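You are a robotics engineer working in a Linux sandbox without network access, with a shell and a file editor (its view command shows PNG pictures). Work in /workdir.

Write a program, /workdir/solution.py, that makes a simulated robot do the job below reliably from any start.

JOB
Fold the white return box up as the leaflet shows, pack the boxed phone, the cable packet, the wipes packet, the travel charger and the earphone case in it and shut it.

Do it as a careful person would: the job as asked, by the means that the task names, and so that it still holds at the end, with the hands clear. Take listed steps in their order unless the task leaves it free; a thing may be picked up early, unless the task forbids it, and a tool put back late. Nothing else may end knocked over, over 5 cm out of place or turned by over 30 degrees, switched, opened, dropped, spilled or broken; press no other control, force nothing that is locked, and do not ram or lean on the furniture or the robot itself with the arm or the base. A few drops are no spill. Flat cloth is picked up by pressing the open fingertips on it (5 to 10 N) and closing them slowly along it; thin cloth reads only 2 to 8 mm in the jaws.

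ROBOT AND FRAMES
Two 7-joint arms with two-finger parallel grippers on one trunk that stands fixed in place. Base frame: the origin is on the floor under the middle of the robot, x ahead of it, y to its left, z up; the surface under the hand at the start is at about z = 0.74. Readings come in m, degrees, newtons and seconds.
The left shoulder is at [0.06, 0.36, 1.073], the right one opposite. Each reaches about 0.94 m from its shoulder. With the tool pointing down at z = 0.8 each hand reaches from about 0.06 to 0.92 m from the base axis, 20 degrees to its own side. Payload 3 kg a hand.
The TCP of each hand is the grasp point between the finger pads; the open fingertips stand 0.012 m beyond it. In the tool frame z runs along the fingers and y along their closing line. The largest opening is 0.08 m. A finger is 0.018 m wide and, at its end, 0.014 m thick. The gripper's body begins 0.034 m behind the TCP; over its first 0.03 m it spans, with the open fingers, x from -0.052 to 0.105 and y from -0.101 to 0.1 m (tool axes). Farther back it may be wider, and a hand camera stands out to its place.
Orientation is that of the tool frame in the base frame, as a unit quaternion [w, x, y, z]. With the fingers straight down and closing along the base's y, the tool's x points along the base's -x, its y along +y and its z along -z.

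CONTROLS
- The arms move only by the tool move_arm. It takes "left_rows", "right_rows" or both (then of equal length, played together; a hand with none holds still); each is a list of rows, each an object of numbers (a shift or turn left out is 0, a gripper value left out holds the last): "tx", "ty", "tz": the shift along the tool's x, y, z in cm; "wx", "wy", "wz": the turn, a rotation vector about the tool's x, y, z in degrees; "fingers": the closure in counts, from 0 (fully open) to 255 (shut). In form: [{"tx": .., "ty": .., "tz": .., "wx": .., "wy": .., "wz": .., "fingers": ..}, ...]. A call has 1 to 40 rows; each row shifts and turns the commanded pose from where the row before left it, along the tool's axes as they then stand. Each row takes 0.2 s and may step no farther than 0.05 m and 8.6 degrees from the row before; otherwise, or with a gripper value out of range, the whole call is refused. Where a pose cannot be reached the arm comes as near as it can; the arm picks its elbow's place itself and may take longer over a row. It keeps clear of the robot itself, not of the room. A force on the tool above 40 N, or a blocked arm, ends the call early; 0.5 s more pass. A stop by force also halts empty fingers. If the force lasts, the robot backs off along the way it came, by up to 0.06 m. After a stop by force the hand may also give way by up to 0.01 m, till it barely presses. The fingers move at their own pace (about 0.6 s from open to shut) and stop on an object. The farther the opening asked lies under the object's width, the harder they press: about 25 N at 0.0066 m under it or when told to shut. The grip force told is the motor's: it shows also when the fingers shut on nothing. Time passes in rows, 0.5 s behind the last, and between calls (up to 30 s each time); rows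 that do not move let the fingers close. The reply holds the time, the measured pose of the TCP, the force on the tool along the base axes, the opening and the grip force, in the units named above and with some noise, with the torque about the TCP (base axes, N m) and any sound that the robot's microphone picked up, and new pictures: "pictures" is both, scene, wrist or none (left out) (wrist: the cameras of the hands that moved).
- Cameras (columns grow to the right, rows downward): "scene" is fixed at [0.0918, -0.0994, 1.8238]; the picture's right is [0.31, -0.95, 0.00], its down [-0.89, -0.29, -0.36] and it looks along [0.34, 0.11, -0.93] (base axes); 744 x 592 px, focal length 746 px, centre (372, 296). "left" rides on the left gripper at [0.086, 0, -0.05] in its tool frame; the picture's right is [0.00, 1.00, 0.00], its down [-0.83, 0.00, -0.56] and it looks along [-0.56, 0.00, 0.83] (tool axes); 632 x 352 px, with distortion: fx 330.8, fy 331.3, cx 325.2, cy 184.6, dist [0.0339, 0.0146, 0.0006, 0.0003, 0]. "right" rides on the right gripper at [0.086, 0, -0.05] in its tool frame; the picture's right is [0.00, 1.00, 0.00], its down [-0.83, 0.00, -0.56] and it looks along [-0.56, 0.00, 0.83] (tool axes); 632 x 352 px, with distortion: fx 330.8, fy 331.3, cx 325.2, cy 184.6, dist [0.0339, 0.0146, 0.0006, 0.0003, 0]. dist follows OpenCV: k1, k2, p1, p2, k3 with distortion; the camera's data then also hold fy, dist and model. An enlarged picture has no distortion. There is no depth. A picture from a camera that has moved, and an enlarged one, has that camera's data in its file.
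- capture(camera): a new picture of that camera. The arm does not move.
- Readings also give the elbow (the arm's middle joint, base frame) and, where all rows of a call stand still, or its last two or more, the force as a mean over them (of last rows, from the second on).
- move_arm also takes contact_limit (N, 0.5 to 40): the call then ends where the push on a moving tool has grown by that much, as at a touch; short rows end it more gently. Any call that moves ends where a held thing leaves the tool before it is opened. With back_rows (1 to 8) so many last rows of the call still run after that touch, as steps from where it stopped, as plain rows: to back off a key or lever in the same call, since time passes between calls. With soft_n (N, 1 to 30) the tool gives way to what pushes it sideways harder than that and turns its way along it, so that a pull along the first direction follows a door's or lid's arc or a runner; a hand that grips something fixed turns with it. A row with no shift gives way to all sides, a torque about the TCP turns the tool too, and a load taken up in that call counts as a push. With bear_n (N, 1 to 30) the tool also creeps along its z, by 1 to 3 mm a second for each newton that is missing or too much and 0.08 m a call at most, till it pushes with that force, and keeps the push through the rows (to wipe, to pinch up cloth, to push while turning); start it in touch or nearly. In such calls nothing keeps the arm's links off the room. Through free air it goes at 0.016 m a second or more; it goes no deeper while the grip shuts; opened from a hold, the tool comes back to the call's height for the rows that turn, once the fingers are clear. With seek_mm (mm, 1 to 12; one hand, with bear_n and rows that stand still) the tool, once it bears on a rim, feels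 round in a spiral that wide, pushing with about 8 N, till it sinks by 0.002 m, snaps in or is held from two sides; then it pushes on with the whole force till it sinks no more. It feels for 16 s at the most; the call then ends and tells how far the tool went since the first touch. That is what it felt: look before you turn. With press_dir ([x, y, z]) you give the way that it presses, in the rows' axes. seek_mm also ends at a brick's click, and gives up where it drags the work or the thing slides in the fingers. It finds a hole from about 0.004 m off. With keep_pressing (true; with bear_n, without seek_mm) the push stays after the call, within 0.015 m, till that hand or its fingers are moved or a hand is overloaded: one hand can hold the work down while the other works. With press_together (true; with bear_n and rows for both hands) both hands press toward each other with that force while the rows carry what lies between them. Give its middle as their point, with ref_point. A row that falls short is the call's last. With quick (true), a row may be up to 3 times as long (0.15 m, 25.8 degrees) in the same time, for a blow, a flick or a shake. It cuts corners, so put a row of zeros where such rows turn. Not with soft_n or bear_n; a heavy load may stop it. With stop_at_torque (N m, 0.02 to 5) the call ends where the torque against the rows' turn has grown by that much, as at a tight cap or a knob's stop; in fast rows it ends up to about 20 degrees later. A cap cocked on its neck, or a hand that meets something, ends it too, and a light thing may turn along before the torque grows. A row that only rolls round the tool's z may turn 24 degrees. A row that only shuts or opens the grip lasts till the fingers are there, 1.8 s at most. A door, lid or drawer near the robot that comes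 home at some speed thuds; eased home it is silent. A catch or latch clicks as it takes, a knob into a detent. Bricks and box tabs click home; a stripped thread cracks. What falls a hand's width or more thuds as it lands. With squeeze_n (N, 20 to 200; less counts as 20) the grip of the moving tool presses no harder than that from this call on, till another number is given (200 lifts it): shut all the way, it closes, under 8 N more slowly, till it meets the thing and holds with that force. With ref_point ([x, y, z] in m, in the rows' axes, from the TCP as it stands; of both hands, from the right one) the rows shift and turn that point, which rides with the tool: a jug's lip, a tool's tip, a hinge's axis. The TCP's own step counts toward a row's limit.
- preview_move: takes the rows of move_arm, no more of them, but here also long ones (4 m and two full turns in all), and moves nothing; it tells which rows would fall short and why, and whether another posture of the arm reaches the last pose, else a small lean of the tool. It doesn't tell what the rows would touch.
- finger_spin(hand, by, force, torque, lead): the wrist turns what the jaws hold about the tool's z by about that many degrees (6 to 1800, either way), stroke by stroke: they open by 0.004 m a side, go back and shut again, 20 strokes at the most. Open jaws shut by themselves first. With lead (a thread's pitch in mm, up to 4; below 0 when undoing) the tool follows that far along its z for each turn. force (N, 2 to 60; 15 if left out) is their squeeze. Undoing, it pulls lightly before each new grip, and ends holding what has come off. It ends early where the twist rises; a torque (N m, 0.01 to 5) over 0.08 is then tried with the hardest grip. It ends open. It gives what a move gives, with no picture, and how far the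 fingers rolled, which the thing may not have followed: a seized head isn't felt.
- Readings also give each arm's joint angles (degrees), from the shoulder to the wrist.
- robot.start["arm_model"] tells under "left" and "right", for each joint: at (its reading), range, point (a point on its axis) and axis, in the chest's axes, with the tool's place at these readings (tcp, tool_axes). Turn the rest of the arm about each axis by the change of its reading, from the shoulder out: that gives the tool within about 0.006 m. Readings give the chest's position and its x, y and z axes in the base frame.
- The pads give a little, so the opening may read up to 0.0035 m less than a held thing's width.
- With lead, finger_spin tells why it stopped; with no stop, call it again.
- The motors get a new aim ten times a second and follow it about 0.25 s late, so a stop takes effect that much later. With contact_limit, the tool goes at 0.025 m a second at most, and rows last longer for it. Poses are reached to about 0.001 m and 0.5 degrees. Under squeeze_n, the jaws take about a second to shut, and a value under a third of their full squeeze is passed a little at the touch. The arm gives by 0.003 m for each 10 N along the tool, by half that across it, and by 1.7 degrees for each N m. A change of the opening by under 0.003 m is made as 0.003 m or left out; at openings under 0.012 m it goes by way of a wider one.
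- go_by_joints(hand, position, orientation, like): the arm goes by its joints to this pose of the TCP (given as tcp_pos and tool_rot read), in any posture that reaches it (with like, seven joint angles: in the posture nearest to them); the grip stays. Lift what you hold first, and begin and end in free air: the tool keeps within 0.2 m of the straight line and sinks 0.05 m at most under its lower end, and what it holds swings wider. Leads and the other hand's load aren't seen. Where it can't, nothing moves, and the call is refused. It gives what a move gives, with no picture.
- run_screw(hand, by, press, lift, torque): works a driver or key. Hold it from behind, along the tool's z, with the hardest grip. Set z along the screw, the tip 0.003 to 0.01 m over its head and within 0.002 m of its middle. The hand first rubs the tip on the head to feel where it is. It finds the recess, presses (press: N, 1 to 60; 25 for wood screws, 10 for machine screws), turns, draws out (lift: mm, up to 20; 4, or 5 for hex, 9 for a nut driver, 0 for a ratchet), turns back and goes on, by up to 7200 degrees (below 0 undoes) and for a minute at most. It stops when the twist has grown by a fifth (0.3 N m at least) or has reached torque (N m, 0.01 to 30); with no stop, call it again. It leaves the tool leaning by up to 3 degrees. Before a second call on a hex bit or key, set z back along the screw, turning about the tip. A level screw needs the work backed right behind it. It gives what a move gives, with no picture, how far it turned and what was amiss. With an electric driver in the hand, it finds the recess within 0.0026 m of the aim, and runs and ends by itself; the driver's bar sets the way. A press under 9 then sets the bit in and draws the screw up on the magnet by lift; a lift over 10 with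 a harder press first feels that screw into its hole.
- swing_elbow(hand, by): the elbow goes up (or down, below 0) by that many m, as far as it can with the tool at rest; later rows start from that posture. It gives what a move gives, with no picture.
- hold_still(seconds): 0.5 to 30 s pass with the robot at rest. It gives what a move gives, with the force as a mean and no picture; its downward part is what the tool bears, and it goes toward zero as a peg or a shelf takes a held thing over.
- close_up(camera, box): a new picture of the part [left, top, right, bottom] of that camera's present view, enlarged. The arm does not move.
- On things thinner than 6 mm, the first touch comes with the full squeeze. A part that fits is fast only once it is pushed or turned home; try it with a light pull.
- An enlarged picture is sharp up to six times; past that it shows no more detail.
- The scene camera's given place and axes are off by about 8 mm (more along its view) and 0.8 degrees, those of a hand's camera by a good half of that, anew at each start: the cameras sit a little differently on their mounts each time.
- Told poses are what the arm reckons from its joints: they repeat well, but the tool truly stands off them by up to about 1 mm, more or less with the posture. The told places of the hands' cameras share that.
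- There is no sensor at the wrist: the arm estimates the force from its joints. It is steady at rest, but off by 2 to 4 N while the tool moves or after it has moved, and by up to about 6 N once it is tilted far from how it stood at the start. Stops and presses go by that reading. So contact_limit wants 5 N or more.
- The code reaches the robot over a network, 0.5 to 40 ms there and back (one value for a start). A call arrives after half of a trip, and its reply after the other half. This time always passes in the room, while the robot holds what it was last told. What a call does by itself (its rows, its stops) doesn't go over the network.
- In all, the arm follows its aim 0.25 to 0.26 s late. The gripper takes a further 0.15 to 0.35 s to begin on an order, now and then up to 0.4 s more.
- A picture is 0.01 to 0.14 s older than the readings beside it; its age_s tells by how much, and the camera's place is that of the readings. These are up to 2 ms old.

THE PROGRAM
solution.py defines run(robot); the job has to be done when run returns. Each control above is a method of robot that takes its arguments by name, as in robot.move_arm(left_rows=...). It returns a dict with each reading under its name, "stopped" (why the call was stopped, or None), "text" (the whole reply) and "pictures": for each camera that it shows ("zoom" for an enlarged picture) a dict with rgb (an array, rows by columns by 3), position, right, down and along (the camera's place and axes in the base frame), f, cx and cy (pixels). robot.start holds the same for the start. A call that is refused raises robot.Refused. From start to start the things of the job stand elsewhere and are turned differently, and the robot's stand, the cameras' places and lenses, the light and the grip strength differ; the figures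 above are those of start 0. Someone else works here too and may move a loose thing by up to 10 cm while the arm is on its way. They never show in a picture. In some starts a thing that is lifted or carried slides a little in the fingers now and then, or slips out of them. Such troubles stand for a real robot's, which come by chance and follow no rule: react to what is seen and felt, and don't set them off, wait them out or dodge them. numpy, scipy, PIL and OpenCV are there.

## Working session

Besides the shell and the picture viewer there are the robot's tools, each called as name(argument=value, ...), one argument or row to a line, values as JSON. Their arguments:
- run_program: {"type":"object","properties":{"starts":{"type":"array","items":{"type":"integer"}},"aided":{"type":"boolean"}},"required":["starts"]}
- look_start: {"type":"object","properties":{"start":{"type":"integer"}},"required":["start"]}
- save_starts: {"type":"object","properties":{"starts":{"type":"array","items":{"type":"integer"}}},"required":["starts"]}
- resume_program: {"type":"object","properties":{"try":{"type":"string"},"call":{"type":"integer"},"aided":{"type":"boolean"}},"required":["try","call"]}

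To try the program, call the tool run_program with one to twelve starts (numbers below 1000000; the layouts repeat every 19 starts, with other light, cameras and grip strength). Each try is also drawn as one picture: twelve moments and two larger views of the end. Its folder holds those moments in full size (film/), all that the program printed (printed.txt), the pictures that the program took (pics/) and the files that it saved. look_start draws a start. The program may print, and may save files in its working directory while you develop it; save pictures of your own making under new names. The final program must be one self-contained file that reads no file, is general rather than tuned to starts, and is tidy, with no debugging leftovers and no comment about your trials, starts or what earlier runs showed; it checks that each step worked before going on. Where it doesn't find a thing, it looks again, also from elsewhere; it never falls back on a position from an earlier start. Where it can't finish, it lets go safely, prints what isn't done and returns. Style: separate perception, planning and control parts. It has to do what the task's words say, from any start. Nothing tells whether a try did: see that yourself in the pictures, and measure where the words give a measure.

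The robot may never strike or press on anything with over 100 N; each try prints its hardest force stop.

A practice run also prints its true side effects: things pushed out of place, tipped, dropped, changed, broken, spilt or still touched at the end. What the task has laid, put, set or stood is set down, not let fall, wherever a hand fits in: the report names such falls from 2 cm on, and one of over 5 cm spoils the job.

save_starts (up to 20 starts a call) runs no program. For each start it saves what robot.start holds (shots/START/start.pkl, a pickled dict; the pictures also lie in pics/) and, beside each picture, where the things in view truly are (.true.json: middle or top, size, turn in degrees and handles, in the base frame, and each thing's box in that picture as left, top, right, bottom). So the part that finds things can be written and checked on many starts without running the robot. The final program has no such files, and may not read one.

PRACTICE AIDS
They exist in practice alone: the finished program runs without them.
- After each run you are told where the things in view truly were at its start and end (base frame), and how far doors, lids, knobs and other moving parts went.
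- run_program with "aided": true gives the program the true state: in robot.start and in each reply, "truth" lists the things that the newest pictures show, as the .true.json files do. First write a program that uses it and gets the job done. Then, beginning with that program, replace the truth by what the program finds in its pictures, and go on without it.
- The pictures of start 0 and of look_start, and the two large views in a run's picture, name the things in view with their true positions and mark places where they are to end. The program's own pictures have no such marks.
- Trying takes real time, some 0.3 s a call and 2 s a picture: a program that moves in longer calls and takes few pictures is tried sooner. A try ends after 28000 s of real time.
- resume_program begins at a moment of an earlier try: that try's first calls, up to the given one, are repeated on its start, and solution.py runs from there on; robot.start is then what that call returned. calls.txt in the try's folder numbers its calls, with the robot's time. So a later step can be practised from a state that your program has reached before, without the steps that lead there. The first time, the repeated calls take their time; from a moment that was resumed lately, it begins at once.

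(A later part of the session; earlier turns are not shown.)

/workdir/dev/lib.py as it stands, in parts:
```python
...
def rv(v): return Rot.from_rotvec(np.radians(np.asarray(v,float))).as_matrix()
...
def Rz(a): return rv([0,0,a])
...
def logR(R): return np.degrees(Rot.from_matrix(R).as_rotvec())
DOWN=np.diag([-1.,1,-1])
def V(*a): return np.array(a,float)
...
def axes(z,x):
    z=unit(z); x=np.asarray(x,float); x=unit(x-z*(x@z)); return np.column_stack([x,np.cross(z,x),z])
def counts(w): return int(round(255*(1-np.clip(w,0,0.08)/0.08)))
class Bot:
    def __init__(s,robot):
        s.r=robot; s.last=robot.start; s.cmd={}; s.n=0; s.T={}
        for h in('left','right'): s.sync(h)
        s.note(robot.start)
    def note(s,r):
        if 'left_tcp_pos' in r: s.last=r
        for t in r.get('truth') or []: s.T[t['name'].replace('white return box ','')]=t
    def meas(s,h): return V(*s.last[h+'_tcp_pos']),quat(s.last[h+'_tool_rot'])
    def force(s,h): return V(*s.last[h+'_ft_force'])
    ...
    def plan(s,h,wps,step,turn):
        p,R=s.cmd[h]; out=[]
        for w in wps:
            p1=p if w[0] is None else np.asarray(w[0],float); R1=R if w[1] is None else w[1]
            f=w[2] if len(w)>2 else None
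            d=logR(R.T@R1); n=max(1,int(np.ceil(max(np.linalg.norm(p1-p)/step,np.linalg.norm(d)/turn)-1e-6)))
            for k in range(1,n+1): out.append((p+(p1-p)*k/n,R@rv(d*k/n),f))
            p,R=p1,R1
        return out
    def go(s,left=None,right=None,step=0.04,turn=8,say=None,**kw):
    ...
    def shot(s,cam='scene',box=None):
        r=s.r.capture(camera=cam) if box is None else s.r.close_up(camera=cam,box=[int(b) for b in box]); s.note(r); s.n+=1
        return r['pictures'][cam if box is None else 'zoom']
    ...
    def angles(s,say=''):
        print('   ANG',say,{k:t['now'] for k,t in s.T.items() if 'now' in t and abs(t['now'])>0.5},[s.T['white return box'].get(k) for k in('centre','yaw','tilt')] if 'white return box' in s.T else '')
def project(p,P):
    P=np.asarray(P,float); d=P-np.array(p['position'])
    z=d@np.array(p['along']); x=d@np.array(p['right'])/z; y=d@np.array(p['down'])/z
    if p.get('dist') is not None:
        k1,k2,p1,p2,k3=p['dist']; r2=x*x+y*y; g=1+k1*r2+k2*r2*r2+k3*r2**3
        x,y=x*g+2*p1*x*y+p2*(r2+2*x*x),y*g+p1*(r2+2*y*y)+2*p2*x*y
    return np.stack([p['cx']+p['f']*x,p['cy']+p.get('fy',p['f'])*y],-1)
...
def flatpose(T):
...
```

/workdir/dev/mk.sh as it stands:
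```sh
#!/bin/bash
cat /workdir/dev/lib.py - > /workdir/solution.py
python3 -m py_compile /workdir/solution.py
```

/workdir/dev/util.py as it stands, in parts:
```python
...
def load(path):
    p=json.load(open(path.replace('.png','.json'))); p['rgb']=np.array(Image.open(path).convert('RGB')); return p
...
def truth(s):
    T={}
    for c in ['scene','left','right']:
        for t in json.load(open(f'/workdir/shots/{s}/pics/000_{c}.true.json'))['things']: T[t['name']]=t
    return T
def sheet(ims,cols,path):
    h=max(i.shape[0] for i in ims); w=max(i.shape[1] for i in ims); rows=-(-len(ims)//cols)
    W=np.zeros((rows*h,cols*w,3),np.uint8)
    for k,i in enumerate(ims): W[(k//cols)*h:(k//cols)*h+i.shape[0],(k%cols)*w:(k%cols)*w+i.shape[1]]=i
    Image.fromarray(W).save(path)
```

View /workdir/pics/s.png

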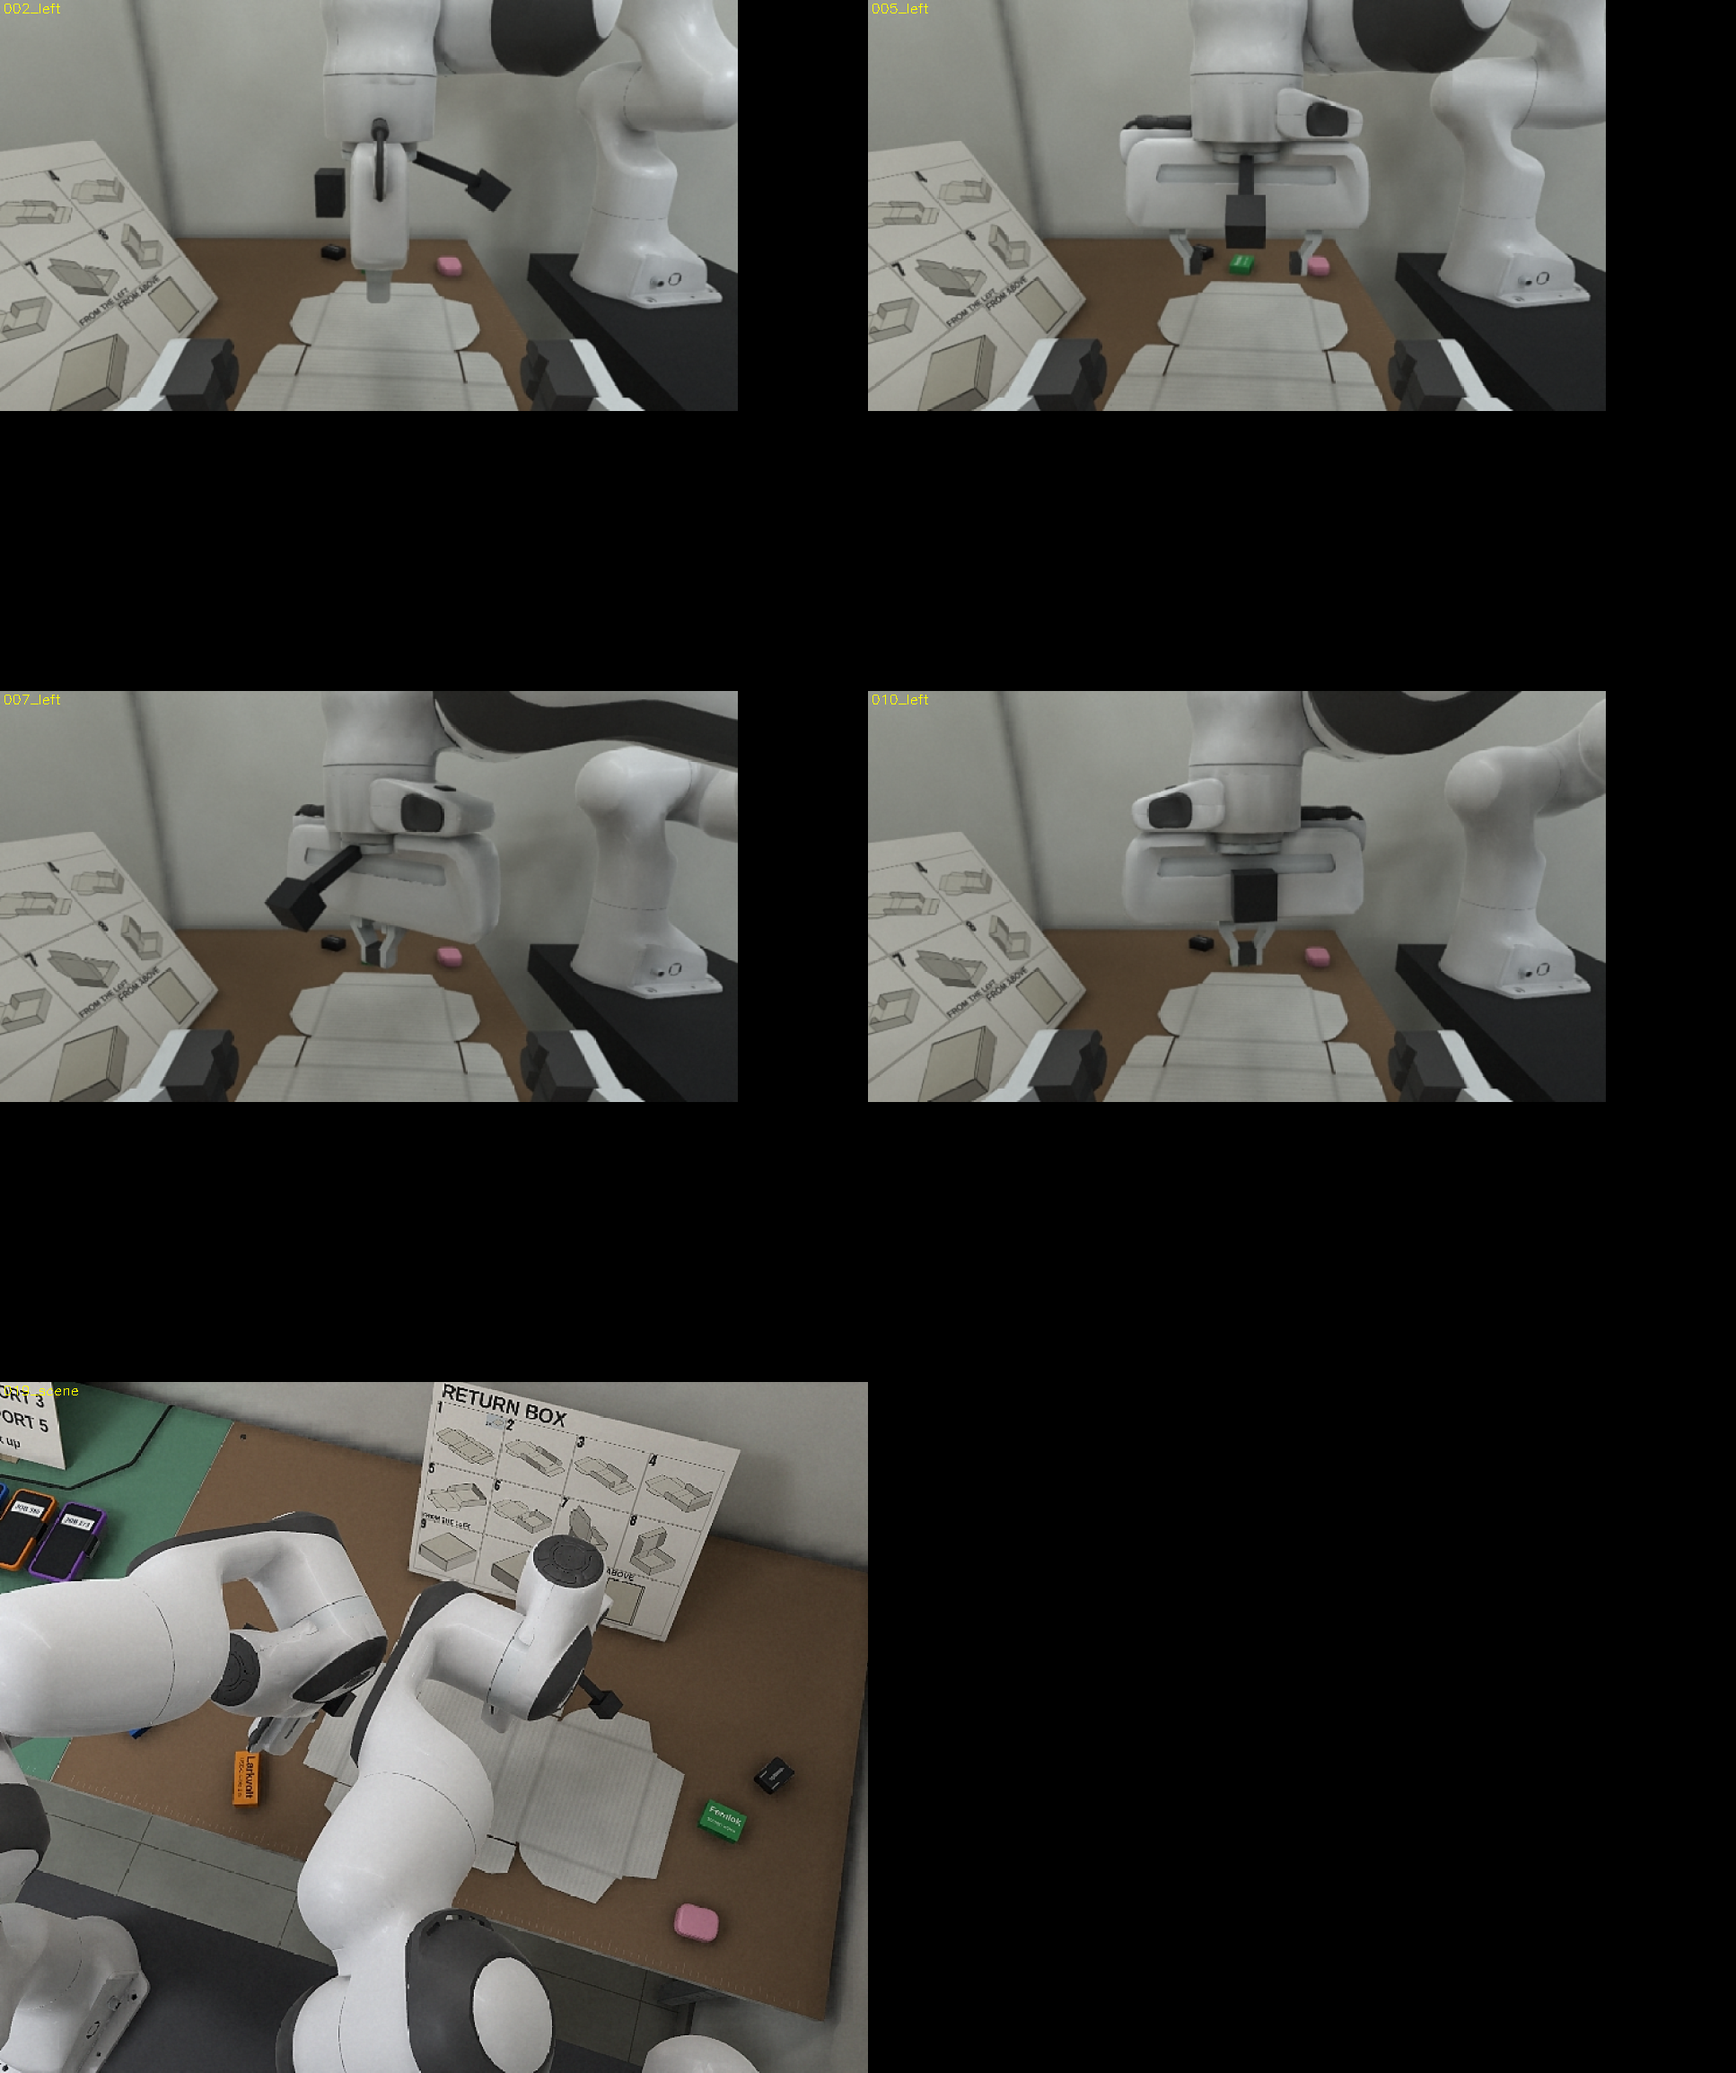

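```bash
cd /workdir; python3 - <<'E'
import sys; sys.path.insert(0,'dev')
from util import *
from lib import *
def ortho(f,p,R,plane,off,rng):
    pic=load(f); res=0.0004
    a=np.arange(rng[0],rng[1],res); z=np.arange(-.17,.03,res); A,Z=np.meshgrid(a,z)
    Q=np.stack([A,np.full_like(A,off),Z],-1) if plane=='y' else np.stack([np.full_like(A,off),A,Z],-1)
    uv=project(pic,Q@R.T+p).astype(np.float32)
    im=cv2.remap(pic['rgb'],uv[...,0]-.5,uv[...,1]-.5,cv2.INTER_CUBIC); im=np.clip(im*1.6,0,255).astype(np.uint8)
    for v in np.arange(-.2,.2,.02):
        u=int((v-rng[0])/res); w=int((v+.17)/res)
        if 0<=u<im.shape[1]: cv2.line(im,(u,0),(u,im.shape[0]),(0,255,255) if abs(v)>1e-6 else (255,0,0),1); cv2.putText(im,f'{v*1000:.0f}',(u+2,12),0,.4,(255,255,0),1)
        if 0<=w<im.shape[0]: cv2.line(im,(0,w),(im.shape[1],w),(0,255,255) if abs(v)>1e-6 else (255,0,0),1); cv2.putText(im,f'{v*1000:.0f}',(2,w-2),0,.4,(255,255,0),1)
    return im
p=V(.4996,-.02,.9304); d='runs/014_start8/pics/'
ims=[ortho(d+'002_left.png',p,DOWN,'y',.012,(-.13,.13)),ortho(d+'005_left.png',p,Rz(-90)@DOWN,'x',0.01,(-.13,.13)),ortho(d+'005_left.png',p,Rz(-90)@DOWN,'x',0.095,(-.13,.13)),ortho(d+'010_left.png',p,Rz(90)@DOWN,'x',-0.05,(-.13,.13))]
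sheet(ims,2,'pics/s.png')
E
```

```text
(no output)
```

View /workdir/pics/s.png

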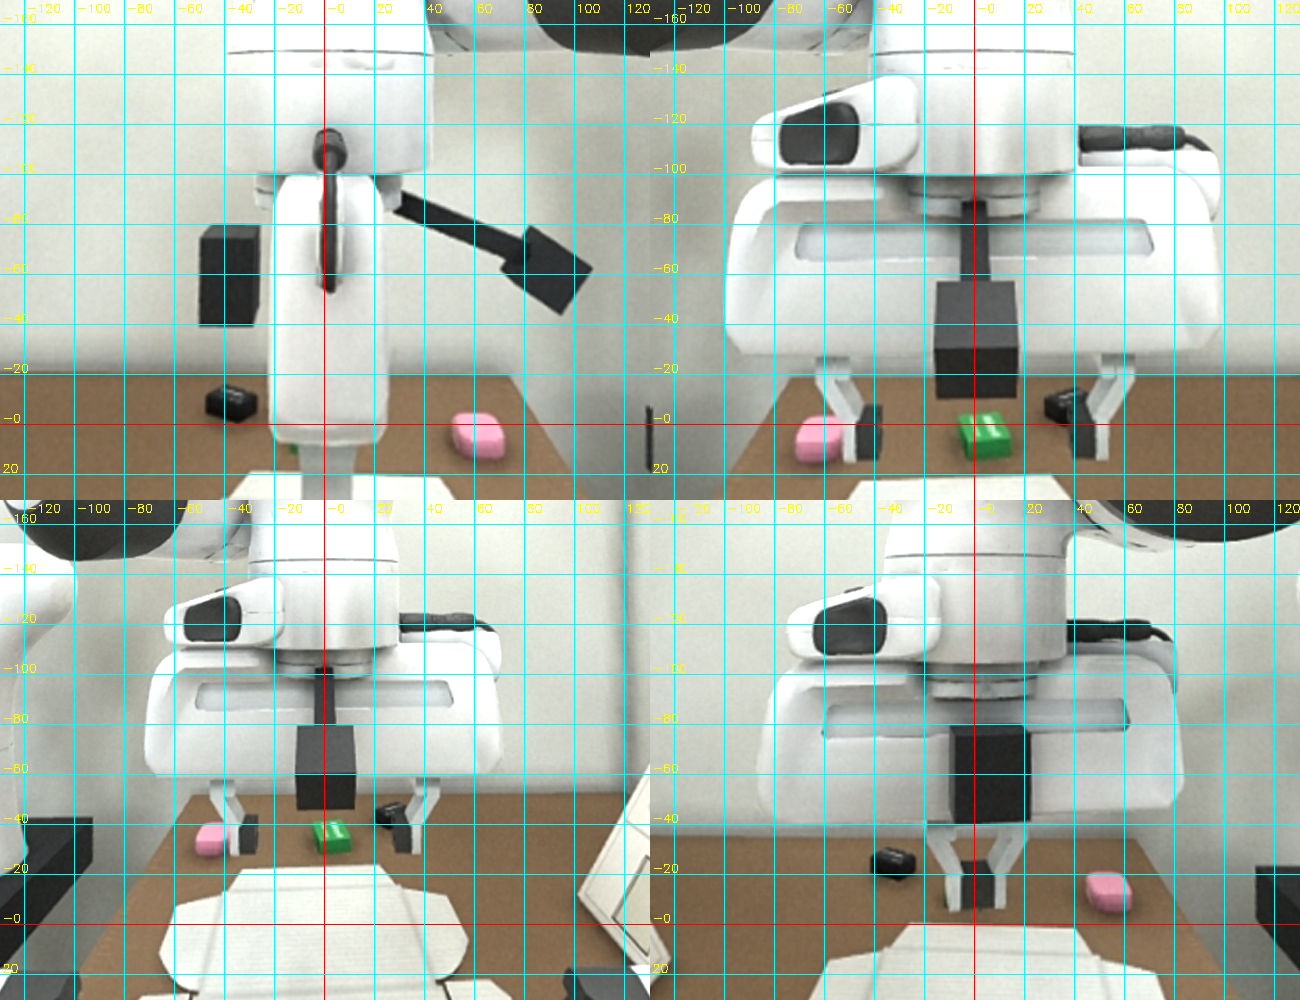

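save_starts(
  starts=[27,46,65,84,103],
)

```text
shots/27: start.pkl, pics/000_scene.true.json, pics/000_right.true.json, pics/000_left.true.json
shots/46: start.pkl, pics/000_scene.true.json, pics/000_right.true.json, pics/000_left.true.json
shots/65: start.pkl, pics/000_scene.true.json, pics/000_right.true.json, pics/000_left.true.json
shots/84: start.pkl, pics/000_scene.true.json, pics/000_right.true.json, pics/000_left.true.json
shots/103: start.pkl, pics/000_scene.true.json, pics/000_right.true.json, pics/000_left.true.json
```

```bash
cd /workdir
python3 - <<'E'
import pickle
for s in (8,27,46,65,84,103):
    try: d=pickle.load(open(f'/workdir/shots/{s}/start.pkl','rb'))
    except Exception as e: print(s,e); continue
    print(s,d['left_tcp_pos'],d['right_tcp_pos'],{k:(round(p['f'],2),[round(float(x),4) for x in p['position']]) for k,p in d['pictures'].items()}, d['pictures']['left'].keys() if s==8 else '')
E
```

```text
8 [0.4061, 0.0592, 1.0688] [0.5344, -0.3293, 1.0447] {'scene': (682.1, [0.1136, -0.1265, 1.8414]), 'right': (330.8, [0.4487, -0.3299, 1.0951]), 'left': (330.8, [0.3187, 0.0595, 1.119])} dict_keys(['position', 'right', 'down', 'along', 'f', 'cx', 'cy', 'fy', 'dist', 'model', 'age_s', 'rgb'])
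27 [0.6581, 0.1348, 1.0632] [0.4623, -0.3467, 0.9773] {'scene': (597.0, [0.1161, 0.0759, 1.8467]), 'right': (330.8, [0.3751, -0.3465, 1.0279]), 'left': (330.8, [0.5727, 0.1349, 1.1134])} 
46 [0.4056, 0.0623, 1.0685] [0.5732, -0.3781, 1.032] {'scene': (691.2, [0.081, -0.1655, 1.8232]), 'right': (330.8, [0.4864, -0.3782, 1.0823]), 'left': (330.8, [0.3206, 0.0622, 1.1189])} 
65 [0.4076, 0.049, 1.0566] [0.5503, -0.3133, 0.9991] {'scene': (585.1, [0.3043, 0.0637, 1.8928]), 'right': (330.8, [0.4634, -0.313, 1.0497]), 'left': (330.8, [0.3228, 0.0485, 1.1069])} 
84 [0.4998, 0.1411, 1.051] [0.4175, -0.3075, 1.0627] {'scene': (728.6, [0.0439, -0.0014, 1.8221]), 'right': (330.8, [0.3316, -0.3079, 1.1133]), 'left': (330.8, [0.4127, 0.141, 1.1013])} 
103 [0.6239, 0.1652, 1.0642] [0.458, -0.376, 1.0367] {'scene': (661.0, [0.2417, -0.0023, 1.8845]), 'right': (330.8, [0.3714, -0.3767, 1.0867]), 'left': (330.8, [0.538, 0.1661, 1.1143])} 
```

```bash
cd /workdir; python3 - <<'E'
import sys; sys.path.insert(0,'dev')
from util import *
for s in (8,27,46,65,84,103):
    T=truth(s); print(s,[(k[:5],T[k]['centre'][:2],T[k]['yaw']) for k in ('white return box','boxed phone','wipes packet') if k in T])
E
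python3 - <<'E'
import re
s=open('/workdir/dev/lib.py').read()
s=s.replace("""            d=logR(R.T@R1); n=max(1,int(np.ceil(max(np.linalg.norm(p1-p)/step,np.linalg.norm(d)/turn)-1e-6)))
            for k in range(1,n+1): out.append((p+(p1-p)*k/n,R@rv(d*k/n),f))
""","""            h0,T0=split(h,R); h1,T1=split(h,R1); d=logR(T0.T@T1)
            n=max(1,int(np.ceil(max(np.linalg.norm(p1-p)/step,np.hypot(np.linalg.norm(d),h1-h0)/turn)-1e-6)))
            for k in range(1,n+1): out.append((p+(p1-p)*k/n,Rz(h0+(h1-h0)*k/n)@T0@rv(d*k/n),f))
""")
s=s.replace("class Bot:","""def split(h,R):
    z=R[:,2]; ax=np.cross(z,[0,0,-1]); n=np.linalg.norm(ax)
    U=R if n<1e-9 else rv(ax/n*np.degrees(np.arctan2(n,-z[2])))@R
    a=np.degrees(np.arctan2(U[1,0],U[0,0])); lo=80 if h=='right' else -80
    a=(a-lo)%360+lo
    return a,Rz(-a)@R
KEYS={8:.4061,27:.6581,46:.4056,65:.4076,84:.4998,103:.6239}
def variant(robot):
    x=robot.start['left_tcp_pos'][0]
    return list(KEYS).index(min(KEYS,key=lambda k:abs(KEYS[k]-x)))
class Bot:""")
open('/workdir/dev/lib.py','w').write(s)
E
dev/mk.sh <<'E'
def run(robot):
    b=Bot(robot); v=variant(robot); b.shot('scene'); c,B=flatpose(b.T)
    W=lambda *p:c+B@V(*p); D=lambda *p:B@V(*p)
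    a,N,lam,hold=[(.006,28,1,0),(.015,28,1,0),(.006,20,1,0),(.022,28,1,0),(.006,28,2,0),(.002,28,1,0)][v]
    print('variant',v,a,N,lam)
    def look(say):
        b.shot('left'); print(say,'F',B.T@b.force('left'),'T',B.T@V(*b.last['left_ft_torque']),'w',b.last['left_gripper_width'],b.last['left_finger_force'],'err',np.round(B.T@(b.meas('left')[0]-b.cmd['left'][0])*1000,1),np.round(B.T@logR(b.meas('left')[1]@b.cmd['left'][1].T),1),end=''); b.angles()
    for s in (1,-1):
        R0=axes([0,0,-1],D(0,-1,0)); out=D(s,0,0); ax=np.cross([0,0,1],out)   # +turn about ax leans the top outward
        w=.053+a; xc=.1545-w/2
        R=rv(ax*lam)@R0
        b.go(left=[(W(s*xc,0,.08),R,w+.008),(W(s*xc,0,.025),R)])
        b.go(left=[(W(s*xc,0,.015),R)],step=.004)
        b.go(left=[(None,None)]*3,bear_n=N,keep_pressing=True); look('press')
        z=b.meas('left')[0][2]; print(' z',z)
        b.cmd['left']=(W(s*xc,0,.0148-N/3000),R) if False else b.cmd['left']
        b.go(left=[(None,None,0.0)]*6,squeeze_n=20,bear_n=N); look('grip')
        p0,R1=b.cmd['left']; piv=p0+R1@V(0,0,.0124)-out*(w/2+.0135)
        for a0,a1 in((0,10),(10,20),(20,29)):
            b.go(left=[(piv+rv(-ax*f)@(p0-piv),rv(-ax*f)@R1) for f in np.linspace(a0,a1,4)[1:]]); look(a1)
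        b.go(left=[(None,None,.08)]*3); p=b.cmd['left'][0]; b.go(left=[(p+[0,0,.08],None)]); look('rel')
E
```

```text
8 [('white', [0.502, -0.014], 177.0), ('boxed', [0.452, 0.429], -30.0), ('wipes', [0.507, -0.411], -101.0)]
27 [('white', [0.502, -0.014], 177.0), ('boxed', [0.452, 0.429], -30.0), ('wipes', [0.507, -0.411], -101.0)]
46 [('white', [0.502, -0.014], 177.0), ('boxed', [0.452, 0.429], -30.0), ('wipes', [0.507, -0.411], -101.0)]
65 [('white', [0.502, -0.014], 177.0), ('boxed', [0.452, 0.429], -30.0), ('wipes', [0.507, -0.411], -101.0)]
84 [('white', [0.502, -0.014], 177.0), ('boxed', [0.452, 0.429], -30.0), ('wipes', [0.507, -0.411], -101.0)]
103 [('white', [0.502, -0.014], 177.0), ('boxed', [0.452, 0.429], -30.0), ('wipes', [0.507, -0.411], -101.0)]
```

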